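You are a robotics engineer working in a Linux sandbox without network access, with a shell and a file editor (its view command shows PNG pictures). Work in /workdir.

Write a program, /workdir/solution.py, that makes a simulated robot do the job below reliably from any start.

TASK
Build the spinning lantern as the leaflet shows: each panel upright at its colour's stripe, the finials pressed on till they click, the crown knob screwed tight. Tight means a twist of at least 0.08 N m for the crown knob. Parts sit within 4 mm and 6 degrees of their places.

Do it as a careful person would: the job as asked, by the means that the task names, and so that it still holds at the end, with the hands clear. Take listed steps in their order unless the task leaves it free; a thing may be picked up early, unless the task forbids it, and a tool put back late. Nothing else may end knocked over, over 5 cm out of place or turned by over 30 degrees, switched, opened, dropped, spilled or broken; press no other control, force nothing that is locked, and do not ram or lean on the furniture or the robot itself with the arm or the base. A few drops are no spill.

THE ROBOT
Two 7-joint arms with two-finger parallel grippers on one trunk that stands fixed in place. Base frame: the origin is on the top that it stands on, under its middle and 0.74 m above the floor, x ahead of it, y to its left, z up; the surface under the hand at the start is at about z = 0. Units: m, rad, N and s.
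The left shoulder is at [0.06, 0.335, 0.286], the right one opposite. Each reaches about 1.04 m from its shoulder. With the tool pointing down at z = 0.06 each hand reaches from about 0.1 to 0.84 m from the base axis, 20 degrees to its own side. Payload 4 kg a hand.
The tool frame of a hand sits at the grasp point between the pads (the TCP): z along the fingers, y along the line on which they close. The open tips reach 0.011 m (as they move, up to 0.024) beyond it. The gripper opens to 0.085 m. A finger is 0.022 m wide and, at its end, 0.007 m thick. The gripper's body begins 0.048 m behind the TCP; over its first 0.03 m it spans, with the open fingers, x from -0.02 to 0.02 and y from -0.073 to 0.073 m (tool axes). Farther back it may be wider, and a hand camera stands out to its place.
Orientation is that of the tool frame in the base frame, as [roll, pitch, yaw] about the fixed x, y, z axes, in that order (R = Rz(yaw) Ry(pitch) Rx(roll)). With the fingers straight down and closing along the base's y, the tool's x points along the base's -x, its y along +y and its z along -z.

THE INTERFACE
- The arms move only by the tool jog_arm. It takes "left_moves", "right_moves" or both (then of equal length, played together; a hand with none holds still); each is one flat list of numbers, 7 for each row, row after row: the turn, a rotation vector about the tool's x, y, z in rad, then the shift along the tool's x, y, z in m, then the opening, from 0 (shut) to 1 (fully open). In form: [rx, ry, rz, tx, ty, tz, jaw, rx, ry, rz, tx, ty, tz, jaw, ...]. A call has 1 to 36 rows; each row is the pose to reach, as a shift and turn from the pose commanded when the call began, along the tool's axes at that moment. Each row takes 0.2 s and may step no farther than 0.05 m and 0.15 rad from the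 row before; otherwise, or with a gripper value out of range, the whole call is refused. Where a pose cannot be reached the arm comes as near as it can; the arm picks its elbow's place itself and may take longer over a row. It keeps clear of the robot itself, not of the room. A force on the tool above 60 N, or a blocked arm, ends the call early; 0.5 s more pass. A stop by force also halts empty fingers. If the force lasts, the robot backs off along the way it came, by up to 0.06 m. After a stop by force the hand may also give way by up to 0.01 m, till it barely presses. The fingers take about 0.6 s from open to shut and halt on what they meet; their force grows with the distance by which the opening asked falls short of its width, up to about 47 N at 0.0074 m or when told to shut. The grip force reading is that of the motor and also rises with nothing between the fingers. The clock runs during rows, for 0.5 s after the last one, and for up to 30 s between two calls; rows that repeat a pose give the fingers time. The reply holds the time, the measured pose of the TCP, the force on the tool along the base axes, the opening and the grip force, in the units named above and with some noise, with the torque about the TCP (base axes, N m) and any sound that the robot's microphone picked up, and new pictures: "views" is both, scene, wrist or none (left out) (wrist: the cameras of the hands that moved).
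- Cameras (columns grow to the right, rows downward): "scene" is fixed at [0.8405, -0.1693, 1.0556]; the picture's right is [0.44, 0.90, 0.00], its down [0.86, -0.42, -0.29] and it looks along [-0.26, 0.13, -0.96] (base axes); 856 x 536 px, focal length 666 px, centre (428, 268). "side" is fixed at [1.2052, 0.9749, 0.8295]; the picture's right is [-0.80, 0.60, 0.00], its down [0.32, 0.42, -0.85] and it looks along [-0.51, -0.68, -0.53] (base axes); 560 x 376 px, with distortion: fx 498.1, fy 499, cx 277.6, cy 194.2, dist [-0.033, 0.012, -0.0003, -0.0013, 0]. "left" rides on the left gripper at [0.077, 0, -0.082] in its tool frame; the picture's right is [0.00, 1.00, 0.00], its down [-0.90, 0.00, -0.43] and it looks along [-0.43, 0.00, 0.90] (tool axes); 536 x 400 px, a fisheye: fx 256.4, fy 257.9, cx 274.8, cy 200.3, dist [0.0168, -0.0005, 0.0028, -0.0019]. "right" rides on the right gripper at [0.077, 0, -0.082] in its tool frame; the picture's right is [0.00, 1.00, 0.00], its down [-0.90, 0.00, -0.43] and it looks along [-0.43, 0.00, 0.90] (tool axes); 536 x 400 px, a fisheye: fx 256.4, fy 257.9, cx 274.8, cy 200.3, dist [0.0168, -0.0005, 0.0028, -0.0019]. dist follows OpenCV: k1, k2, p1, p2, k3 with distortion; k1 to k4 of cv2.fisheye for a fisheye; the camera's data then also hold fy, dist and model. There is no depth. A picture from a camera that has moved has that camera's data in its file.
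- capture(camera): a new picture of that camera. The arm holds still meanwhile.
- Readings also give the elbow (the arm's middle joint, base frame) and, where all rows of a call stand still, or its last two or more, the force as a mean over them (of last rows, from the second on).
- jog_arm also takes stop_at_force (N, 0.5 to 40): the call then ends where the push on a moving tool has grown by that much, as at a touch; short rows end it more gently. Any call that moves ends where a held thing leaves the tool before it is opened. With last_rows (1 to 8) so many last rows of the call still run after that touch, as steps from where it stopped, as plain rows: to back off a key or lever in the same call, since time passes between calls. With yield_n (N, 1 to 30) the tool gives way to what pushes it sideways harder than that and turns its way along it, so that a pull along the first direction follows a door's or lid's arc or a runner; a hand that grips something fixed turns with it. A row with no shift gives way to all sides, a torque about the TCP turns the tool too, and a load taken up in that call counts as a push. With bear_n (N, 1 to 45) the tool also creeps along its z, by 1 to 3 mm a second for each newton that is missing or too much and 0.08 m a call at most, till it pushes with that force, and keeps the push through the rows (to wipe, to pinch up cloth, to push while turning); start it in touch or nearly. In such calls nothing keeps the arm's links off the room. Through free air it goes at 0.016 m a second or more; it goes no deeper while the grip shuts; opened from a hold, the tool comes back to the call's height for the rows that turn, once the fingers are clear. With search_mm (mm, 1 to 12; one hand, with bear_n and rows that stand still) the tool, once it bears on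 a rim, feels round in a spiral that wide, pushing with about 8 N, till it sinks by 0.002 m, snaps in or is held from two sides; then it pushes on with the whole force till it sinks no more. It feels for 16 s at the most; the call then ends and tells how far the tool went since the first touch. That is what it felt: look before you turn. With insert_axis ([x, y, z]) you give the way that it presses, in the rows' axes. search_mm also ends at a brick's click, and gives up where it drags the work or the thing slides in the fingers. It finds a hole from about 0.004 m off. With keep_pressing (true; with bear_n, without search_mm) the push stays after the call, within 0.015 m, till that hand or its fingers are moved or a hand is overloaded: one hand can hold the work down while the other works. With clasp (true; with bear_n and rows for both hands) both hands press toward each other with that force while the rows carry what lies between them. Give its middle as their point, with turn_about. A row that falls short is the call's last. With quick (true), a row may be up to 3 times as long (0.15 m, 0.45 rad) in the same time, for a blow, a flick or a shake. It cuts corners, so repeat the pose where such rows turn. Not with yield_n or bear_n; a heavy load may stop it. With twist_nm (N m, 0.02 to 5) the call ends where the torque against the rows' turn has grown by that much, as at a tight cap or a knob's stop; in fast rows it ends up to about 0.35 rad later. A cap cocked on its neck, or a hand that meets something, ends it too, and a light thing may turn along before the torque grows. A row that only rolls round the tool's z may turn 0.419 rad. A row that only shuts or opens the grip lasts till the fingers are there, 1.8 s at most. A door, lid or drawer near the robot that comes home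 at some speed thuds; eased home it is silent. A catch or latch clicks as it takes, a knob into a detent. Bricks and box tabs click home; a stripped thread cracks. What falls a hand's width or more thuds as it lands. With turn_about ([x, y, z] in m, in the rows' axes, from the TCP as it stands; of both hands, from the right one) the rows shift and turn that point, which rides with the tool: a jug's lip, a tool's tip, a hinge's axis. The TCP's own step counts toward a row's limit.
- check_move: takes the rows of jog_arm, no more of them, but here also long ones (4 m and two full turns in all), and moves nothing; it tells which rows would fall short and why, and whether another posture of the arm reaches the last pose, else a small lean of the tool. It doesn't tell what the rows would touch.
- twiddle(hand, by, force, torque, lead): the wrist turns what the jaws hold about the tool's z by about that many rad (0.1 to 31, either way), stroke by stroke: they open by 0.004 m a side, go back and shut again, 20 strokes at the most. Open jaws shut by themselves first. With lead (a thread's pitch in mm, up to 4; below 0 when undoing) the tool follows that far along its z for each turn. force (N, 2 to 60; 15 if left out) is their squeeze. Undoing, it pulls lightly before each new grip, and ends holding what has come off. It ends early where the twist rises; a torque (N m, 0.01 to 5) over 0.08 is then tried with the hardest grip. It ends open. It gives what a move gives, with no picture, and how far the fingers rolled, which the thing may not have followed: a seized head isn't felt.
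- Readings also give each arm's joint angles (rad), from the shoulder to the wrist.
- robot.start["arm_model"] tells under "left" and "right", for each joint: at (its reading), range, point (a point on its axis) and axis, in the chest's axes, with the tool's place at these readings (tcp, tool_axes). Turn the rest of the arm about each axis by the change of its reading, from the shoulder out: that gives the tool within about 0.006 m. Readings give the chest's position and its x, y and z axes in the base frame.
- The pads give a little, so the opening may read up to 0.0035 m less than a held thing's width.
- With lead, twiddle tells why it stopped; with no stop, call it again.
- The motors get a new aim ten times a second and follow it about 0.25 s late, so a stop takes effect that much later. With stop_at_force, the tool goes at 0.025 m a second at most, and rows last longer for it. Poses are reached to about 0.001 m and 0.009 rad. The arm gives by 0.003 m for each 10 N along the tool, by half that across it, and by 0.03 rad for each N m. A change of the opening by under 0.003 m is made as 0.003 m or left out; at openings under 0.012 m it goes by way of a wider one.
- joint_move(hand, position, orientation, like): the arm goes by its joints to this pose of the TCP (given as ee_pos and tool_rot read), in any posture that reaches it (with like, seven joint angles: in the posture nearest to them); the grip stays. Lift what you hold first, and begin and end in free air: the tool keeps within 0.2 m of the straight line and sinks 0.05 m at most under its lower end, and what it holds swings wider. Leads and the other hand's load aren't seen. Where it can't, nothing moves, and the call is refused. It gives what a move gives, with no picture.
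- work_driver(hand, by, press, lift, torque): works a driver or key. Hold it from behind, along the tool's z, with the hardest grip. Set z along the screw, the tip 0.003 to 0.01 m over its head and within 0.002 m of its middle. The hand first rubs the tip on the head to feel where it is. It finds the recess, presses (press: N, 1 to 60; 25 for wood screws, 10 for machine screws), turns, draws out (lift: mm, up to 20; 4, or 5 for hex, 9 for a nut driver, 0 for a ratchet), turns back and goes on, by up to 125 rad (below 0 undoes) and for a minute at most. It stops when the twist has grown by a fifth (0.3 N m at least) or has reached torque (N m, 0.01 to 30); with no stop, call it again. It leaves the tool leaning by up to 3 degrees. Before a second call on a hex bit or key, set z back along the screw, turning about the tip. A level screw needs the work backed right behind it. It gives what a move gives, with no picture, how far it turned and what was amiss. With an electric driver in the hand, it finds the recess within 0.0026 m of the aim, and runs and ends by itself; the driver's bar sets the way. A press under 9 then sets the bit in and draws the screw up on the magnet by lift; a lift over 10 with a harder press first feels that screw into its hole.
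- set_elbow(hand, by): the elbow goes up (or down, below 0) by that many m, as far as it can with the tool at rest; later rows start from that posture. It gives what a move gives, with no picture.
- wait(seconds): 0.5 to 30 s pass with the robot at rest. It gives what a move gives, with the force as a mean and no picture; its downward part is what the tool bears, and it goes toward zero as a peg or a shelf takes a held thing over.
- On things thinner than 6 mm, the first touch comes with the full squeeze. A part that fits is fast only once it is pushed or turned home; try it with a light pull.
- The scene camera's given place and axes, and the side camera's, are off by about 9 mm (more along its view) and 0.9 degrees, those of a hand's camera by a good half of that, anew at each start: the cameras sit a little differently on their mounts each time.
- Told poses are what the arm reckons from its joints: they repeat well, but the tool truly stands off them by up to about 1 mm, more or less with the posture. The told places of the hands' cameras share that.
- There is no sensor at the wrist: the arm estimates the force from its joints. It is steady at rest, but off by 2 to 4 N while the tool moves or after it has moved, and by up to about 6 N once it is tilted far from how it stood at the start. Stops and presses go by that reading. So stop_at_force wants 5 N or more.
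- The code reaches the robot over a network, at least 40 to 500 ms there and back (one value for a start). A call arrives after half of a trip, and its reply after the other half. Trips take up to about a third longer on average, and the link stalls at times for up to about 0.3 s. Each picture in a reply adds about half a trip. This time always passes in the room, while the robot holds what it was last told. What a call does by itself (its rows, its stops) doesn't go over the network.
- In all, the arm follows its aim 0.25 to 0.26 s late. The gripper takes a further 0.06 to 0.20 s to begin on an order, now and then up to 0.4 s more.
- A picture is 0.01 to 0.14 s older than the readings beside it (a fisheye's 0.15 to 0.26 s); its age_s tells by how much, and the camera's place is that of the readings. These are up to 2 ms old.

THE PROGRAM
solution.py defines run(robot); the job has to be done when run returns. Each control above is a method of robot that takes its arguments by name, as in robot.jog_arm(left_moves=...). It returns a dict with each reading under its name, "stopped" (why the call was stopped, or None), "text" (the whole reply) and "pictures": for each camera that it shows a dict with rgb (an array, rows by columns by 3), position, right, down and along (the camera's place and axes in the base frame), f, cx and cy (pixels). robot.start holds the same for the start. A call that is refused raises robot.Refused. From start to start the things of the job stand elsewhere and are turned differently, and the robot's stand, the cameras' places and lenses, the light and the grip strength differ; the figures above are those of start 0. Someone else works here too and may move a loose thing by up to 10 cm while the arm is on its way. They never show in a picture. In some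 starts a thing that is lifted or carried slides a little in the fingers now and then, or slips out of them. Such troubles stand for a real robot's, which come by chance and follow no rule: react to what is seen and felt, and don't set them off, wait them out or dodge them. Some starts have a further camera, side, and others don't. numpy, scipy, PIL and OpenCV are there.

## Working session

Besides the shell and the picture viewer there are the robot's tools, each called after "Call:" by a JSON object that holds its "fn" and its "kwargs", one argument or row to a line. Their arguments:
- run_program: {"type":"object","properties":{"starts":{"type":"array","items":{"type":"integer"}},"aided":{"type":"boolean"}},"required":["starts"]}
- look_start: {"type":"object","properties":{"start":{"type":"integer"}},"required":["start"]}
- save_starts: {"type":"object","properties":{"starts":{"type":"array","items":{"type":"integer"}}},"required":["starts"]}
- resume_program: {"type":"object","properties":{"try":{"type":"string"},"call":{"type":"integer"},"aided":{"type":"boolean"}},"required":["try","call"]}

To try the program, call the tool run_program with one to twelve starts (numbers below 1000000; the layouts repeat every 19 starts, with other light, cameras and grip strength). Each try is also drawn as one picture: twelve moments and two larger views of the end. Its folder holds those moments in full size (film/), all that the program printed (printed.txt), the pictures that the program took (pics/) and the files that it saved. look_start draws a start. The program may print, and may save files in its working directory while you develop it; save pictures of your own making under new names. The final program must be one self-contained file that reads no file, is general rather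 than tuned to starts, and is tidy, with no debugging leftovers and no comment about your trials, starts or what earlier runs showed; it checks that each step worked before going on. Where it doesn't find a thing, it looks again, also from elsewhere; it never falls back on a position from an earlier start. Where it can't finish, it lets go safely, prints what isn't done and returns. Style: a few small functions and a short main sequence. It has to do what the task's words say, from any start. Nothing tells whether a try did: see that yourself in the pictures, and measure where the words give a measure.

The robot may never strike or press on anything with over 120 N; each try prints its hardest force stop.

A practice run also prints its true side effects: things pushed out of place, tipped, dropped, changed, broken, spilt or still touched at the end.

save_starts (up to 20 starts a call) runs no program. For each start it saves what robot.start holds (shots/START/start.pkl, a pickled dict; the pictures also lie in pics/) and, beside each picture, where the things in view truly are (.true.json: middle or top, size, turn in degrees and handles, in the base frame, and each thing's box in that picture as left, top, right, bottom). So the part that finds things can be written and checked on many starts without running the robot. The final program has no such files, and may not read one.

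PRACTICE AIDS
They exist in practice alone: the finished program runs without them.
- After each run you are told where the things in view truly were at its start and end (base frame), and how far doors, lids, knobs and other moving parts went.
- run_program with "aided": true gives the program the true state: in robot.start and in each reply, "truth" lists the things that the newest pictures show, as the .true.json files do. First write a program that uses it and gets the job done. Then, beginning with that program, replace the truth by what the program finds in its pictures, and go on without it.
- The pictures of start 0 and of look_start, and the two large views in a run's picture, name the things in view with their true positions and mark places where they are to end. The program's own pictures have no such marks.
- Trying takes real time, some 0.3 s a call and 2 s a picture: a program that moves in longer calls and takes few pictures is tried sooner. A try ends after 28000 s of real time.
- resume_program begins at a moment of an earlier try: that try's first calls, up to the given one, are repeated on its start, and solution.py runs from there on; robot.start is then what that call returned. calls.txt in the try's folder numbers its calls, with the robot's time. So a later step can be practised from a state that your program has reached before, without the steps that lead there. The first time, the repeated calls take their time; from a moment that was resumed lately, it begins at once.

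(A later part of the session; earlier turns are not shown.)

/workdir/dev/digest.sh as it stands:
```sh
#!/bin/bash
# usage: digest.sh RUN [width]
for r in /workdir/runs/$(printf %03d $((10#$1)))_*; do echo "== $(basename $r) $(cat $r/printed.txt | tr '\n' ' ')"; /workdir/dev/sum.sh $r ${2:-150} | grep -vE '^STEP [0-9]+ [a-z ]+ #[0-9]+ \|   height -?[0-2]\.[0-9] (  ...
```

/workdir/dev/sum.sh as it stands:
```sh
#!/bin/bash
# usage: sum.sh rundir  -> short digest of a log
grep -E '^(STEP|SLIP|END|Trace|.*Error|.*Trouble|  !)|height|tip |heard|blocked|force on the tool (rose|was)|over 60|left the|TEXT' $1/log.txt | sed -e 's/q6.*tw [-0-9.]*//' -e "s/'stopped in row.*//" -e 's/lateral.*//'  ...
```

Call:
{"fn": "run_program", "kwargs": {
  "starts": [79,80,81,82,83,84,85,86,87,88,90,91]
}}

```text
start 79: the program ran to its end; ended at 1340 s after 607 calls; force stops 0; side effects: none; picture: runs/029_start79/film.png
truly, at the start (base frame, m): lantern plinth middle [0.555, 0.004, 0.013], turned 25.0 degrees; battery tea light middle [0.678, -0.187, 0.019], turned -101.0 degrees; battery tea light middle [0.705, -0.293, 0.016], turned 168.0 degrees; lantern spindle middle [0.565, 0.17, 0.068], turned 90.0 degrees; picture drum middle [0.581, -0.187, 0.028], turned 94.0 degrees; vane wheel middle [0.476, -0.166, 0.018], turned -178.0 degrees; grooved post middle [0.669, 0.17, 0.082], turned 90.0 degrees; grooved post middle [0.617, 0.17, 0.082], turned 90.0 degrees; grooved post middle [0.513, 0.17, 0.082], turned 90.0 degrees; grooved post middle [0.461, 0.17, 0.082], turned 90.0 degrees; red lantern panel middle [0.653, -0.317, 0.061], turned 94.0 degrees; yellow lantern panel middle [0.595, -0.321, 0.061], turned 94.0 degrees; green lantern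 panel middle [0.537, -0.325, 0.061], turned 94.0 degrees; blue lantern panel middle [0.479, -0.328, 0.061], turned 94.0 degrees; roof frame middle [0.503, 0.294, 0.023], turned 63.0 degrees; corner finial middle [0.67, 0.23, 0.019], turned 90.0 degrees
truly, at the end (base frame, m): lantern plinth middle [0.555, 0.004, 0.013], turned 25.0 degrees; battery tea light middle [0.582, 0.015, 0.029], turned -76.0 degrees; battery tea light middle [0.531, -0.008, 0.029], turned 173.0 degrees; lantern spindle middle [0.555, 0.004, 0.068], turned 63.0 degrees; picture drum middle [0.555, 0.004, 0.091], turned 161.0 degrees; vane wheel middle [0.556, 0.004, 0.121], turned -147.0 degrees; grooved post middle [0.483, 0.031, 0.081], turned 24.0 degrees; grooved post middle [0.629, -0.023, 0.081], turned 25.0 degrees; grooved post middle [0.529, -0.069, 0.081], turned 26.0 degrees; grooved post middle [0.583, 0.077, 0.081], turned 24.0 degrees; red lantern panel middle [0.578, -0.047, 0.079], turned -155.0 degrees; yellow lantern panel middle [0.606, 0.027, 0.079], turned 115.0 degrees; green lantern panel middle [0.533, 0.054, 0.079], turned -156.0 degrees; blue lantern panel middle [0.505, -0.019, 0.079], turned -66.0 degrees; roof frame middle [0.555, 0.003, 0.151], turned 25.0 degrees; corner finial middle [0.629, -0.023, 0.153], turned 69.0 degrees

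start 80: the program ran to its end; ended at 1218 s after 484 calls; force stops 0; side effects: none; picture: runs/029_start80/film.png
truly, at the start (base frame, m): lantern plinth middle [0.502, 0.002, 0.013], turned 179.0 degrees; battery tea light middle [0.681, -0.216, 0.019], turned -13.0 degrees; battery tea light middle [0.693, -0.388, 0.019], turned -105.0 degrees; lantern spindle middle [0.563, 0.162, 0.068], turned 97.0 degrees; picture drum middle [0.637, -0.044, 0.02], turned -147.0 degrees; vane wheel middle [0.487, -0.19, 0.018], turned 90.0 degrees; grooved post middle [0.666, 0.174, 0.082], turned 97.0 degrees; grooved post middle [0.615, 0.168, 0.082], turned 97.0 degrees; grooved post middle [0.511, 0.156, 0.082], turned 97.0 degrees; grooved post middle [0.46, 0.15, 0.082], turned 97.0 degrees; red lantern panel middle [0.65, -0.325, 0.061], turned 90.0 degrees; yellow lantern panel middle [0.592, -0.325, 0.061], turned 90.0 degrees; green lantern panel middle [0.534, -0.325, 0.061], turned 90.0 degrees; blue lantern panel middle [0.476, -0.325, 0.061], turned 90.0 degrees; roof frame middle [0.491, 0.299, 0.023], turned 97.0 degrees; corner finial middle [0.639, 0.234, 0.016], turned -116.0 degrees
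truly, at the end (base frame, m): lantern plinth middle [0.502, 0.002, 0.013], turned 179.0 degrees; battery tea light middle [0.475, 0.003, 0.029], turned 9.0 degrees; battery tea light middle [0.53, 0.001, 0.029], turned -54.0 degrees; lantern spindle middle [0.502, 0.002, 0.068], turned 104.0 degrees; picture drum middle [0.502, 0.003, 0.091], turned -117.0 degrees; vane wheel middle [0.502, 0.002, 0.121], turned 110.0 degrees; grooved post middle [0.555, -0.055, 0.081], turned -1.0 degrees; grooved post middle [0.558, 0.055, 0.081], turned 89.0 degrees; grooved post middle [0.449, 0.058, 0.081], turned 88.0 degrees; grooved post middle [0.445, -0.052, 0.081], turned 88.0 degrees; red lantern panel middle [0.504, 0.057, 0.079], turned 178.0 degrees; yellow lantern panel middle [0.447, 0.004, 0.079], turned 88.0 degrees; green lantern panel middle [0.5, -0.053, 0.079], turned -2.0 degrees; blue lantern panel middle [0.557, 0.0, 0.079], turned 88.0 degrees; roof frame middle [0.502, 0.003, 0.151], turned 89.0 degrees; corner finial middle [0.558, 0.055, 0.153], turned 33.0 degrees

start 81: the program ran to its end; ended at 1195 s after 506 calls; force stops 0; side effects: none; picture: runs/029_start81/film.png
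truly, at the start (base frame, m): lantern plinth middle [0.606, 0.013, 0.013], turned 74.0 degrees; battery tea light middle [0.665, -0.22, 0.019], turned 90.0 degrees; battery tea light middle [0.665, -0.158, 0.019], turned 90.0 degrees; lantern spindle middle [0.556, 0.171, 0.068], turned 89.0 degrees; picture drum middle [0.581, -0.176, 0.028], turned -149.0 degrees; vane wheel middle [0.479, -0.149, 0.018], turned 95.0 degrees; grooved post middle [0.66, 0.169, 0.082], turned 89.0 degrees; grooved post middle [0.608, 0.17, 0.082], turned 89.0 degrees; grooved post middle [0.504, 0.172, 0.082], turned 89.0 degrees; grooved post middle [0.452, 0.173, 0.082], turned 89.0 degrees; red lantern panel middle [0.65, -0.325, 0.061], turned 90.0 degrees; yellow lantern panel middle [0.592, -0.325, 0.061], turned 90.0 degrees; green lantern panel middle [0.534, -0.325, 0.061], turned 90.0 degrees; blue lantern panel middle [0.476, -0.325, 0.061], turned 90.0 degrees; roof frame middle [0.504, 0.317, 0.023], turned 89.0 degrees; corner finial middle [0.635, 0.221, 0.016], turned 26.0 degrees
truly, at the end (base frame, m): lantern plinth middle [0.606, 0.013, 0.013], turned 74.0 degrees; battery tea light middle [0.599, -0.014, 0.029], turned -167.0 degrees; battery tea light middle [0.614, 0.04, 0.029], turned 76.0 degrees; lantern spindle middle [0.606, 0.013, 0.068], turned 24.0 degrees; picture drum middle [0.607, 0.013, 0.091], turned -135.0 degrees; vane wheel middle [0.606, 0.013, 0.121], turned 142.0 degrees; grooved post middle [0.643, -0.056, 0.081], turned 75.0 degrees; grooved post middle [0.674, 0.05, 0.081], turned 75.0 degrees; grooved post middle [0.537, -0.025, 0.081], turned 76.0 degrees; grooved post middle [0.568, 0.081, 0.081], turned 74.0 degrees; red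 lantern panel middle [0.659, -0.002, 0.079], turned -106.0 degrees; yellow lantern panel middle [0.621, 0.066, 0.079], turned 164.0 degrees; green lantern panel middle [0.553, 0.028, 0.079], turned 74.0 degrees; blue lantern panel middle [0.591, -0.041, 0.079], turned 164.0 degrees; roof frame middle [0.607, 0.013, 0.151], turned 74.0 degrees; corner finial middle [0.537, -0.025, 0.153], turned 73.0 degrees

start 82: the program ran to its end; ended at 1161 s after 479 calls; force stops 0; side effects: none; picture: runs/029_start82/film.png
truly, at the start (base frame, m): lantern plinth middle [0.556, 0.081, 0.013], turned 177.0 degrees; battery tea light middle [0.704, -0.33, 0.016], turned 43.0 degrees; battery tea light middle [0.567, -0.186, 0.019], turned 36.0 degrees; lantern spindle middle [0.565, 0.22, 0.068], turned 90.0 degrees; picture drum middle [0.592, -0.118, 0.028], turned 161.0 degrees; vane wheel middle [0.463, -0.113, 0.018], turned -22.0 degrees; grooved post middle [0.669, 0.22, 0.082], turned 90.0 degrees; grooved post middle [0.617, 0.22, 0.082], turned 90.0 degrees; grooved post middle [0.513, 0.22, 0.082], turned 90.0 degrees; grooved post middle [0.461, 0.22, 0.082], turned 90.0 degrees; red lantern panel middle [0.65, -0.275, 0.061], turned 90.0 degrees; yellow lantern panel middle [0.592, -0.275, 0.061], turned 90.0 degrees; green lantern panel middle [0.534, -0.275, 0.061], turned 90.0 degrees; blue lantern panel middle [0.476, -0.275, 0.061], turned 90.0 degrees; roof frame middle [0.544, 0.434, 0.023], turned -85.0 degrees; corner finial middle [0.67, 0.28, 0.019], turned 90.0 degrees
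truly, at the end (base frame, m): lantern plinth middle [0.556, 0.082, 0.013], turned 175.0 degrees; battery tea light middle [0.584, 0.08, 0.029], turned 48.0 degrees; battery tea light middle [0.528, 0.084, 0.029], turned 169.0 degrees; lantern spindle middle [0.556, 0.082, 0.068], turned 24.0 degrees; picture drum middle [0.556, 0.082, 0.091], turned -175.0 degrees; vane wheel middle [0.555, 0.082, 0.121], turned -74.0 degrees; grooved post middle [0.605, 0.022, 0.081], turned -5.0 degrees; grooved post middle [0.496, 0.031, 0.081], turned 85.0 degrees; grooved post middle [0.615, 0.132, 0.081], turned 85.0 degrees; grooved post middle [0.505, 0.141, 0.081], turned 85.0 degrees; red lantern panel middle [0.56, 0.136, 0.079], turned 175.0 degrees; yellow lantern panel middle [0.5, 0.086, 0.079], turned 85.0 degrees; green lantern panel middle [0.55, 0.027, 0.079], turned 175.0 degrees; blue lantern panel middle [0.61, 0.076, 0.079], turned -95.0 degrees; roof frame middle [0.555, 0.081, 0.151], turned -95.0 degrees; corner finial middle [0.605, 0.022, 0.153], turned 103.0 degrees

start 83: the program ran to its end; ended at 2223 s after 1002 calls; force stops 0; side effects: none; picture: runs/029_start83/film.png
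truly, at the start (base frame, m): lantern plinth middle [0.534, 0.061, 0.013], turned -23.0 degrees; battery tea light middle [0.697, -0.208, 0.016], turned -35.0 degrees; battery tea light middle [0.683, -0.116, 0.019], turned 99.0 degrees; lantern spindle middle [0.555, 0.222, 0.068], turned 91.0 degrees; picture drum middle [0.581, -0.139, 0.028], turned 90.0 degrees; vane wheel middle [0.46, -0.111, 0.018], turned 47.0 degrees; grooved post middle [0.659, 0.223, 0.082], turned 91.0 degrees; grooved post middle [0.607, 0.223, 0.082], turned 91.0 degrees; grooved post middle [0.503, 0.221, 0.082], turned 91.0 degrees; grooved post middle [0.451, 0.221, 0.082], turned 91.0 degrees; red lantern panel middle [0.644, -0.274, 0.061], turned 90.0 degrees; yellow lantern panel middle [0.586, -0.274, 0.061], turned 90.0 degrees; green lantern panel middle [0.528, -0.273, 0.061], turned 90.0 degrees; blue lantern panel middle [0.47, -0.273, 0.061], turned 90.0 degrees; roof frame middle [0.472, 0.377, 0.023], turned -151.0 degrees; corner finial middle [0.66, 0.283, 0.019], turned 91.0 degrees
truly, at the end (base frame, m): lantern plinth middle [0.534, 0.058, 0.013], turned -25.0 degrees; battery tea light middle [0.509, 0.07, 0.029], turned -21.0 degrees; battery tea light middle [0.56, 0.047, 0.029], turned 113.0 degrees; lantern spindle middle [0.534, 0.058, 0.068], turned 37.0 degrees; picture drum middle [0.534, 0.058, 0.091], turned 80.0 degrees; vane wheel middle [0.534, 0.059, 0.121], turned 85.0 degrees; grooved post middle [0.507, 0.131, 0.081], turned 66.0 degrees; grooved post middle [0.561, -0.015, 0.081], turned 65.0 degrees; grooved post middle [0.607, 0.085, 0.081], turned 63.0 degrees; grooved post middle [0.461, 0.031, 0.081], turned 65.0 degrees; red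 lantern panel middle [0.639, -0.273, 0.061], turned 91.0 degrees; yellow lantern panel middle [0.581, -0.262, 0.061], turned 91.0 degrees; green lantern panel middle [0.556, 0.108, 0.079], turned 156.0 degrees; blue lantern panel middle [0.484, 0.081, 0.079], turned -115.0 degrees; roof frame middle [0.472, 0.377, 0.023], turned -151.0 degrees; corner finial middle [0.66, 0.283, 0.019], turned 91.0 degrees
Not done: the yellow panel could not be fitted

start 84: the program ran to its end; ended at 1455 s after 570 calls; force stops 0; side effects: none; picture: runs/029_start84/film.png
truly, at the start (base frame, m): lantern plinth middle [0.513, 0.113, 0.013], turned -86.0 degrees; battery tea light middle [0.678, -0.061, 0.019], turned -95.0 degrees; battery tea light middle [0.69, -0.174, 0.019], turned -96.0 degrees; lantern spindle middle [0.565, 0.27, 0.068], turned 90.0 degrees; picture drum middle [0.644, 0.002, 0.02], turned 96.0 degrees; vane wheel middle [0.523, -0.085, 0.018], turned 88.0 degrees; grooved post middle [0.669, 0.27, 0.082], turned 90.0 degrees; grooved post middle [0.617, 0.27, 0.082], turned 90.0 degrees; grooved post middle [0.513, 0.27, 0.082], turned 90.0 degrees; grooved post middle [0.461, 0.27, 0.082], turned 90.0 degrees; red lantern panel middle [0.65, -0.225, 0.061], turned 90.0 degrees; yellow lantern panel middle [0.592, -0.225, 0.061], turned 90.0 degrees; green lantern panel middle [0.534, -0.225, 0.061], turned 90.0 degrees; blue lantern panel middle [0.476, -0.225, 0.061], turned 90.0 degrees; roof frame middle [0.488, 0.456, 0.023], turned 19.0 degrees; corner finial middle [0.652, 0.332, 0.016], turned 1.0 degrees
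truly, at the end (base frame, m): lantern plinth middle [0.513, 0.113, 0.013], turned -86.0 degrees; battery tea light middle [0.516, 0.085, 0.029], turned -71.0 degrees; battery tea light middle [0.511, 0.14, 0.029], turned 105.0 degrees; lantern spindle middle [0.513, 0.113, 0.068], turned 74.0 degrees; picture drum middle [0.514, 0.113, 0.091], turned 109.0 degrees; vane wheel middle [0.513, 0.113, 0.121], turned 115.0 degrees; grooved post middle [0.455, 0.164, 0.081], turned 4.0 degrees; grooved post middle [0.572, 0.061, 0.081], turned 95.0 degrees; grooved post middle [0.564, 0.171, 0.081], turned 94.0 degrees; grooved post middle [0.462, 0.054, 0.081], turned 96.0 degrees; red lantern panel middle [0.458, 0.11, 0.079], turned -86.0 degrees; yellow lantern panel middle [0.517, 0.057, 0.079], turned 4.0 degrees; green lantern panel middle [0.568, 0.117, 0.079], turned -86.0 degrees; blue lantern panel middle [0.509, 0.168, 0.079], turned -176.0 degrees; roof frame middle [0.513, 0.113, 0.151], turned 4.0 degrees; corner finial middle [0.455, 0.164, 0.153], turned 105.0 degrees

start 85: the program ran to its end; ended at 1378 s after 535 calls; force stops 0; side effects: none; picture: runs/029_start85/film.png
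truly, at the start (base frame, m): lantern plinth middle [0.503, 0.075, 0.013], turned -84.0 degrees; battery tea light middle [0.683, -0.069, 0.019], turned -29.0 degrees; battery tea light middle [0.706, -0.256, 0.015], turned -27.0 degrees; lantern spindle middle [0.565, 0.27, 0.068], turned 90.0 degrees; picture drum middle [0.614, -0.062, 0.028], turned -177.0 degrees; vane wheel middle [0.487, -0.09, 0.018], turned 90.0 degrees; grooved post middle [0.669, 0.27, 0.082], turned 90.0 degrees; grooved post middle [0.617, 0.27, 0.082], turned 90.0 degrees; grooved post middle [0.513, 0.27, 0.082], turned 90.0 degrees; grooved post middle [0.461, 0.27, 0.082], turned 90.0 degrees; red lantern panel middle [0.65, -0.225, 0.061], turned 90.0 degrees; yellow lantern panel middle [0.592, -0.225, 0.061], turned 90.0 degrees; green lantern panel middle [0.534, -0.225, 0.061], turned 90.0 degrees; blue lantern panel middle [0.476, -0.225, 0.061], turned 90.0 degrees; roof frame middle [0.455, 0.416, 0.023], turned -100.0 degrees; corner finial middle [0.663, 0.318, 0.016], turned -44.0 degrees
truly, at the end (base frame, m): lantern plinth middle [0.503, 0.075, 0.013], turned -84.0 degrees; battery tea light middle [0.506, 0.048, 0.029], turned -9.0 degrees; battery tea light middle [0.5, 0.103, 0.029], turned 20.0 degrees; lantern spindle middle [0.503, 0.074, 0.068], turned 23.0 degrees; picture drum middle [0.503, 0.075, 0.091], turned -143.0 degrees; vane wheel middle [0.503, 0.074, 0.121], turned 103.0 degrees; grooved post middle [0.443, 0.124, 0.081], turned 6.0 degrees; grooved post middle [0.564, 0.026, 0.081], turned 97.0 degrees; grooved post middle [0.454, 0.014, 0.081], turned 6.0 degrees; grooved post middle [0.552, 0.136, 0.081], turned 97.0 degrees; red lantern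 panel middle [0.448, 0.07, 0.079], turned 96.0 degrees; yellow lantern panel middle [0.509, 0.02, 0.079], turned 6.0 degrees; green lantern panel middle [0.558, 0.081, 0.079], turned -84.0 degrees; blue lantern panel middle [0.498, 0.13, 0.079], turned -174.0 degrees; roof frame middle [0.503, 0.075, 0.151], turned -173.0 degrees; corner finial middle [0.442, 0.124, 0.153], turned 103.0 degrees

start 86: the program ran to its end; ended at 1180 s after 442 calls; force stops 0; side effects: none; picture: runs/029_start86/film.png
truly, at the start (base frame, m): lantern plinth middle [0.552, 0.107, 0.013], turned -82.0 degrees; battery tea light middle [0.712, -0.179, 0.014], turned 100.0 degrees; battery tea light middle [0.665, -0.058, 0.019], turned 90.0 degrees; lantern spindle middle [0.556, 0.269, 0.068], turned 93.0 degrees; picture drum middle [0.587, -0.09, 0.028], turned 90.0 degrees; vane wheel middle [0.482, -0.052, 0.018], turned -124.0 degrees; grooved post middle [0.66, 0.275, 0.082], turned 93.0 degrees; grooved post middle [0.608, 0.272, 0.082], turned 93.0 degrees; grooved post middle [0.504, 0.267, 0.082], turned 93.0 degrees; grooved post middle [0.452, 0.264, 0.082], turned 93.0 degrees; red lantern panel middle [0.65, -0.225, 0.061], turned 90.0 degrees; yellow lantern panel middle [0.592, -0.225, 0.061], turned 90.0 degrees; green lantern panel middle [0.534, -0.225, 0.061], turned 90.0 degrees; blue lantern panel middle [0.476, -0.225, 0.061], turned 90.0 degrees; roof frame middle [0.459, 0.475, 0.023], turned 71.0 degrees; corner finial middle [0.658, 0.335, 0.019], turned 93.0 degrees
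truly, at the end (base frame, m): lantern plinth middle [0.552, 0.107, 0.013], turned -82.0 degrees; battery tea light middle [0.547, 0.134, 0.029], turned -170.0 degrees; battery tea light middle [0.556, 0.08, 0.029], turned 96.0 degrees; lantern spindle middle [0.552, 0.108, 0.068], turned 109.0 degrees; picture drum middle [0.552, 0.108, 0.091], turned 131.0 degrees; vane wheel middle [0.552, 0.107, 0.121], turned -84.0 degrees; grooved post middle [0.49, 0.155, 0.081], turned 98.0 degrees; grooved post middle [0.614, 0.06, 0.081], turned 99.0 degrees; grooved post middle [0.599, 0.169, 0.081], turned 98.0 degrees; grooved post middle [0.505, 0.045, 0.081], turned 98.0 degrees; red lantern panel middle [0.497, 0.101, 0.079], turned -82.0 degrees; yellow lantern panel middle [0.56, 0.053, 0.079], turned -172.0 degrees; green lantern panel middle [0.606, 0.115, 0.079], turned -81.0 degrees; blue lantern panel middle [0.544, 0.162, 0.079], turned -172.0 degrees; roof frame middle [0.552, 0.108, 0.151], turned 8.0 degrees; corner finial middle [0.505, 0.045, 0.153], turned 102.0 degrees

start 87: the program ran to its end; ended at 1190 s after 517 calls; force stops 0; side effects: none; picture: runs/029_start87/film.png
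truly, at the start (base frame, m): lantern plinth middle [0.51, 0.009, 0.013], turned 100.0 degrees; battery tea light middle [0.705, -0.267, 0.016], turned 1.0 degrees; battery tea light middle [0.706, -0.137, 0.015], turned 19.0 degrees; lantern spindle middle [0.556, 0.171, 0.068], turned 88.0 degrees; picture drum middle [0.621, -0.138, 0.028], turned -76.0 degrees; vane wheel middle [0.492, -0.16, 0.018], turned -145.0 degrees; grooved post middle [0.66, 0.168, 0.082], turned 88.0 degrees; grooved post middle [0.608, 0.17, 0.082], turned 88.0 degrees; grooved post middle [0.504, 0.173, 0.082], turned 88.0 degrees; grooved post middle [0.452, 0.174, 0.082], turned 88.0 degrees; red lantern panel middle [0.65, -0.325, 0.061], turned 90.0 degrees; yellow lantern panel middle [0.592, -0.325, 0.061], turned 90.0 degrees; green lantern panel middle [0.534, -0.325, 0.061], turned 90.0 degrees; blue lantern panel middle [0.476, -0.325, 0.061], turned 90.0 degrees; roof frame middle [0.456, 0.361, 0.023], turned 15.0 degrees; corner finial middle [0.624, 0.24, 0.016], turned -129.0 degrees
truly, at the end (base frame, m): lantern plinth middle [0.51, 0.009, 0.013], turned 99.0 degrees; battery tea light middle [0.515, -0.019, 0.029], turned 97.0 degrees; battery tea light middle [0.506, 0.037, 0.029], turned 100.0 degrees; lantern spindle middle [0.51, 0.008, 0.068], turned 21.0 degrees; picture drum middle [0.511, 0.009, 0.091], turned -141.0 degrees; vane wheel middle [0.511, 0.009, 0.121], turned -134.0 degrees; grooved post middle [0.447, 0.054, 0.081], turned 9.0 degrees; grooved post middle [0.573, -0.036, 0.081], turned 11.0 degrees; grooved post middle [0.555, 0.072, 0.081], turned 100.0 degrees; grooved post middle [0.465, -0.054, 0.081], turned 11.0 degrees; red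 lantern panel middle [0.564, 0.017, 0.079], turned 99.0 degrees; yellow lantern panel middle [0.5, 0.064, 0.079], turned 10.0 degrees; green lantern panel middle [0.455, 0.0, 0.079], turned 99.0 degrees; blue lantern panel middle [0.519, -0.046, 0.079], turned 9.0 degrees; roof frame middle [0.51, 0.008, 0.151], turned 10.0 degrees; corner finial middle [0.465, -0.054, 0.153], turned 61.0 degrees

start 88: the program ran to its end; ended at 1387 s after 518 calls; force stops 0; side effects: none; picture: runs/029_start88/film.png
truly, at the start (base frame, m): lantern plinth middle [0.555, 0.077, 0.013], turned 89.0 degrees; battery tea light middle [0.705, -0.122, 0.016], turned -44.0 degrees; battery tea light middle [0.712, -0.243, 0.014], turned 155.0 degrees; lantern spindle middle [0.565, 0.216, 0.068], turned 92.0 degrees; picture drum middle [0.627, -0.059, 0.025], turned -104.0 degrees; vane wheel middle [0.478, -0.103, 0.018], turned -52.0 degrees; grooved post middle [0.669, 0.22, 0.082], turned 92.0 degrees; grooved post middle [0.617, 0.218, 0.082], turned 92.0 degrees; grooved post middle [0.513, 0.214, 0.082], turned 92.0 degrees; grooved post middle [0.461, 0.212, 0.082], turned 92.0 degrees; red lantern panel middle [0.65, -0.275, 0.061], turned 90.0 degrees; yellow lantern panel middle [0.592, -0.275, 0.061], turned 90.0 degrees; green lantern panel middle [0.534, -0.275, 0.061], turned 90.0 degrees; blue lantern panel middle [0.476, -0.275, 0.061], turned 90.0 degrees; roof frame middle [0.461, 0.394, 0.023], turned -168.0 degrees; corner finial middle [0.643, 0.258, 0.016], turned 60.0 degrees
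truly, at the end (base frame, m): lantern plinth middle [0.555, 0.077, 0.013], turned 89.0 degrees; battery tea light middle [0.555, 0.048, 0.029], turned 48.0 degrees; battery tea light middle [0.555, 0.105, 0.029], turned -142.0 degrees; lantern spindle middle [0.555, 0.077, 0.068], turned 101.0 degrees; picture drum middle [0.555, 0.078, 0.091], turned -147.0 degrees; vane wheel middle [0.554, 0.077, 0.121], turned -22.0 degrees; grooved post middle [0.501, 0.133, 0.081], turned 90.0 degrees; grooved post middle [0.609, 0.021, 0.081], turned 91.0 degrees; grooved post middle [0.611, 0.131, 0.081], turned 90.0 degrees; grooved post middle [0.499, 0.023, 0.081], turned 90.0 degrees; red lantern panel middle [0.61, 0.077, 0.079], turned -91.0 degrees; yellow lantern panel middle [0.556, 0.133, 0.079], turned 179.0 degrees; green lantern panel middle [0.5, 0.079, 0.079], turned 89.0 degrees; blue lantern panel middle [0.553, 0.022, 0.079], turned 179.0 degrees; roof frame middle [0.554, 0.077, 0.151], turned 179.0 degrees; corner finial middle [0.501, 0.133, 0.153], turned 38.0 degrees

start 90: the program ran to its end; ended at 1230 s after 402 calls; force stops 0; side effects: none; picture: runs/029_start90/film.png
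truly, at the start (base frame, m): lantern plinth middle [0.546, 0.014, 0.013], turned -7.0 degrees; battery tea light middle [0.693, -0.232, 0.019], turned -177.0 degrees; battery tea light middle [0.703, -0.17, 0.019], turned 43.0 degrees; lantern spindle middle [0.557, 0.168, 0.068], turned 88.0 degrees; picture drum middle [0.612, -0.173, 0.028], turned -177.0 degrees; vane wheel middle [0.513, -0.144, 0.018], turned -165.0 degrees; grooved post middle [0.661, 0.165, 0.082], turned 88.0 degrees; grooved post middle [0.609, 0.166, 0.082], turned 88.0 degrees; grooved post middle [0.505, 0.169, 0.082], turned 88.0 degrees; grooved post middle [0.453, 0.171, 0.082], turned 88.0 degrees; red lantern panel middle [0.683, -0.32, 0.061], turned 89.0 degrees; yellow lantern panel middle [0.625, -0.319, 0.061], turned 89.0 degrees; green lantern panel middle [0.567, -0.318, 0.061], turned 89.0 degrees; blue lantern panel middle [0.509, -0.316, 0.061], turned 89.0 degrees; roof frame middle [0.48, 0.359, 0.023], turned -144.0 degrees; corner finial middle [0.664, 0.225, 0.019], turned 88.0 degrees
truly, at the end (base frame, m): lantern plinth middle [0.546, 0.014, 0.013], turned -7.0 degrees; battery tea light middle [0.518, 0.019, 0.029], turned -78.0 degrees; battery tea light middle [0.574, 0.012, 0.029], turned 38.0 degrees; lantern spindle middle [0.546, 0.015, 0.068], turned 19.0 degrees; picture drum middle [0.546, 0.014, 0.091], turned -167.0 degrees; vane wheel middle [0.546, 0.014, 0.121], turned -150.0 degrees; grooved post middle [0.593, -0.047, 0.081], turned 83.0 degrees; grooved post middle [0.607, 0.062, 0.081], turned 83.0 degrees; grooved post middle [0.484, -0.034, 0.081], turned 83.0 degrees; grooved post middle [0.498, 0.076, 0.081], turned 84.0 degrees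; red lantern panel middle [0.686, -0.323, 0.06], turned 88.0 degrees; yellow lantern panel middle [0.676, -0.211, 0.01], turned 38.0 degrees; green lantern panel middle [0.553, 0.07, 0.079], turned 173.0 degrees; blue lantern panel middle [0.492, 0.022, 0.079], turned 83.0 degrees; roof frame middle [0.48, 0.359, 0.023], turned -144.0 degrees; corner finial middle [0.664, 0.225, 0.019], turned 88.0 degrees
Not done: no yellow panel was found

start 91: the program ran to its end; ended at 1129 s after 478 calls; force stops 0; side effects: none; picture: runs/029_start91/film.png
truly, at the start (base frame, m): lantern plinth middle [0.57, 0.019, 0.013], turned 165.0 degrees; battery tea light middle [0.695, -0.384, 0.015], turned 20.0 degrees; battery tea light middle [0.67, -0.186, 0.019], turned 22.0 degrees; lantern spindle middle [0.552, 0.168, 0.068], turned 88.0 degrees; picture drum middle [0.594, -0.136, 0.028], turned -138.0 degrees; vane wheel middle [0.495, -0.141, 0.018], turned 162.0 degrees; grooved post middle [0.656, 0.164, 0.082], turned 88.0 degrees; grooved post middle [0.604, 0.166, 0.082], turned 88.0 degrees; grooved post middle [0.5, 0.169, 0.082], turned 88.0 degrees; grooved post middle [0.448, 0.171, 0.082], turned 88.0 degrees; red lantern panel middle [0.642, -0.325, 0.061], turned 87.0 degrees; yellow lantern panel middle [0.584, -0.322, 0.061], turned 87.0 degrees; green lantern panel middle [0.526, -0.319, 0.061], turned 87.0 degrees; blue lantern panel middle [0.468, -0.316, 0.061], turned 87.0 degrees; roof frame middle [0.51, 0.364, 0.023], turned 70.0 degrees; corner finial middle [0.659, 0.224, 0.019], turned 88.0 degrees
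truly, at the end (base frame, m): lantern plinth middle [0.57, 0.019, 0.013], turned 165.0 degrees; battery tea light middle [0.598, 0.012, 0.029], turned 5.0 degrees; battery tea light middle [0.543, 0.026, 0.029], turned 36.0 degrees; lantern spindle middle [0.57, 0.019, 0.068], turned 75.0 degrees; picture drum middle [0.571, 0.019, 0.091], turned -137.0 degrees; vane wheel middle [0.571, 0.019, 0.121], turned 165.0 degrees; grooved post middle [0.638, 0.058, 0.081], turned 75.0 degrees; grooved post middle [0.61, -0.048, 0.081], turned 75.0 degrees; grooved post middle [0.531, 0.086, 0.081], turned 75.0 degrees; grooved post middle [0.503, -0.02, 0.081], turned 75.0 degrees; red lantern panel middle [0.584, 0.072, 0.079], turned 165.0 degrees; yellow lantern panel middle [0.518, 0.034, 0.079], turned 75.0 degrees; green lantern panel middle [0.556, -0.035, 0.079], turned -15.0 degrees; blue lantern panel middle [0.623, 0.005, 0.079], turned -105.0 degrees; roof frame middle [0.571, 0.02, 0.151], turned -15.0 degrees; corner finial middle [0.638, 0.058, 0.153], turned 75.0 degrees
Not done: the crown knob is not tight
```

```bash
cd /workdir; dev/digest.sh 29 130 | cut -c1-200 | head -150
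```

```text
== 029_start79 

STEP 3 drum #110 |   height 54.7 
     ! caught; now height 54.7 |   height -1.5 
STEP 14 finial #347
       l #354 play30  t 684.6 p [0.6589 0.2424 0.0865] err [0.0 0.0 -0.0 | 0.0 0.0 -0.0] gap 0.0088 0.0 F [ 0.  -0.2 -0.1]  stopped i
   SLIP finial [658.9 242.4 86.5 | 177.1 -19.0 15.6] |   height 0.2  |   tip at -0.1
STEP 15 finial #379
       l #387 play13  t 741.3 p [0.6422 0.3473 0.0827] err [-0.0 0.0 -0.0 | -0.0 -0.0 -0.0] gap 0.0101 0.1 F [ 0.2  0.3 -0.8]  stoppe
   SLIP finial [642.2 347.3 82.7 | 179.4 -5.9 11.8] |   height 0.7  |   tip at 0.1
STEP 17 finial #488
     ! not sighted
     ! not sighted
     ! not sighted |   height 0.3  |   tip at 0.8 roll 15.708 roll 12.566 roll 9.652 TIGHT
   END wall 2716
== 029_start80 

STEP 3 drum #108 |   height 54.6 
     ! caught; now height 54.6 |   height 54.7 
     ! caught; now height 54.6 |   height 54.7 
     ! caught; now height 54.8 |   height -1.3  roll 16.057 roll 12.566 roll 8.762 TIGHT
   END wall 2546
== 029_start81 

STEP 15 finial #345
       l #372 play6  t 753.3 p [0.5776 0.2296 0.0755] err [-0.0 -0.0 0.0 | 0.0 0.0 -0.0] gap 0.0099 0.1 F [-2.9 -1.7 -0.3]  stopped i
     ! grab failed |   height 1.0  |   tip at -0.8
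STEP 17 finial #428
       l #435 play12  t 877.2 p [0.6064 0.3054 0.0978] err [0.0 0.0 -0.0 | -0.0 -0.0 0.0] gap 0.0083 0.0 F [-2.1 -2.8 -2.2]  stopped 
   SLIP finial [606.4 305.4 97.8 | -131.5 89.5 35.2] |   height 1.2  |   tip at 0.1 roll 15.533 roll 12.566 roll 9.442 TIGHT
   END wall 2552
== 029_start82 

STEP 3 drum #111 |   height -4.9 
STEP 5 post #144 |   height 14.1 
     ! caught; now height 13.9 |   height -0.8 
STEP 18 crown knob #437
     ! not sighted |   height 1.0  roll 15.882 roll 12.392 roll 9.442 TIGHT
   END wall 2473
== 029_start83 Not done: the yellow panel could not be fitted 

STEP 11 yellow panel #259
     ! grab failed |   height 124.7 
     ! caught; now height 125.4 |   height 125.3 
     ! caught; now height 125.6 |   height 125.0 
     ! caught; now height 125.3 |   height 126.8 
     ! caught; now height 124.0 |   height 124.5 
     ! caught; now height 124.9 |   height 124.5 
     ! caught; now height 125.0 |   height 124.5 
     ! caught; now height 125.4 |   height 124.4 
     ! caught; now height 125.1 |   height 124.3 
     ! caught; now height 124.7 |   height 124.6 
     ! caught; now height 124.9 |   height 124.7 
     ! caught; now height 125.2 |   height 124.5 
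     ! caught; now height 125.2 |   height 124.6 
     ! caught; now height 125.2 |   height 108.9 
     ! caught; now height 109.5
     ! put back |   height 124.7 
     ! caught; now height 125.0 |   height 124.8 
     ! caught; now height 125.1 |   height 124.8 
     ! caught; now height 125.3 |   height 124.2 
     ! caught; now height 125.2 |   height 125.1 
     ! caught; now height 125.1 |   height 125.3 
     ! caught; now height 125.3 |   height 124.8 
     ! caught; now height 125.2 |   height 124.5 
     ! caught; now height 125.0 |   height 124.8 
     ! caught; now height 125.0 |   height 124.9 
     ! caught; now height 125.2 |   height 124.6 
     ! caught; now height 125.2 |   height 124.8 
     ! caught; now height 125.1 |   height 124.7 
     ! caught; now height 125.3 |   height 109.3 
     ! caught; now height 109.2
     ! put back |   height 105.2 
     ! caught; now height 109.3 |   height 122.7 
     ! caught; now height 124.4 |   height 84.6 
     ! caught; now height 88.9 |   height 125.0 
     ! caught; now height 124.4 |   height 124.6 
     ! caught; now height 124.9 |   height 124.0 
     ! caught; now height 124.6 |   height 124.2 
     ! caught; now height 124.9 |   height 125.1 
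     ! caught; now height 124.8 |   height 124.7 
     ! caught; now height 124.8 |   height 124.3 
     ! caught; now height 124.7 |   height 124.3 
     ! caught; now height 125.0 |   height 124.3 
     ! caught; now height 124.7 |   height 124.2 
     ! caught; now height 124.6 |   height 109.0 
     ! caught; now height 109.3
     ! put back |   height 124.7 
     ! caught; now height 125.3 |   height 124.6 
     ! caught; now height 125.2 |   height 124.7 
     ! caught; now height 125.1 |   height 124.7 
     ! caught; now height 125.0 |   height 124.6 
     ! caught; now height 125.3 |   height 124.8 
     ! caught; now height 125.2 |   height 124.7 
     ! caught; now height 125.1 |   height 124.8 
     ! caught; now height 125.1 |   height 109.5 
     ! caught; now height 109.6 |   height 124.8 
     ! caught; now height 125.2 |   height 125.2 
     ! caught; now height 125.2 |   height 125.2 
     ! caught; now height 125.4 |   height 124.2 
     ! caught; now height 125.0 |   height 109.3 
     ! caught; now height 109.6
     ! put back |   height 100.6 
     ! caught; now height 104.3 |   height 122.9 
     ! caught; now height 123.1 |   height 102.0 
     ! caught; now height 106.7 |   height 124.6 
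     ! caught; now height 124.9 |   height 124.7 
     ! caught; now height 124.7 |   height 124.7 
     ! caught; now height 125.0 |   height 124.4 
     ! caught; now height 124.7 |   height 124.6 
     ! caught; now height 124.7 |   height 123.8 
     ! caught; now height 124.9 |   height 120.9 
     ! caught; now height 122.2 |   height 10.8 
     ! caught; now height 7.1 |   height 123.9 
     ! caught; now height 124.2 |   height 124.6 
     ! caught; now height 124.6 |   height 124.3 
     ! caught; now height 124.8
     ! put back
   END wall 5251
== 029_start84 

STEP 0 tea light #66 |   height 4.7  |   height -1.5 
STEP 1 tea light #84 |   height 8.5  |   height 4.2  |   height 7.2  |   height 3.6  |   height 3.5  |   height 3.5  |   height 3.6  |   height 3.4  |   height 7.5  |   height 3.5  |   height 3.6  |  
     ! put back |   height -1.4 
STEP 3 drum #215
     ! not sighted |   height -0.7 
STEP 16 finial #482 |   height 1.2  |   tip at 2.0 roll 16.057 roll 12.566 roll 8.779 TIGHT
   END wall 2894
== 029_start85 

STEP 3 drum #124
     ! not sighted |   height 0.0 
STEP 11 yellow panel #289 |   height 4.5 
     ! caught; now height 2.9
STEP 17 finial #440
       l #462 play11  t 1042.2 p [0.6352 0.4829 0.0839] err [-0.0 0.0 0.0 | -0.0 0.0 0.0] gap 0.0086 0.0 F [ 1.4 -0.3  0.2]  stopped 
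   SLIP finial [635.2 482.9 83.9 | 160.7 -45.8 41.3] |   height 1.1  |   tip at 0.5 roll 16.232 roll 12.566 roll 8.762 TIGHT
   END wall 2735
== 029_start86 

STEP 18 crown knob #399
     ! not sighted |   height -0.1  roll 16.057 roll 12.392 roll 8.762 TIGHT
   END wall 2406
== 029_start87 

STEP 3 drum #116 |   height -3.5 
STEP 9 blue panel #227 |   height 3.5 
     ! caught; now height 2.5 roll 15.882 roll 12.566 roll 8.762 TIGHT
   END wall 2452
== 029_start88 
```

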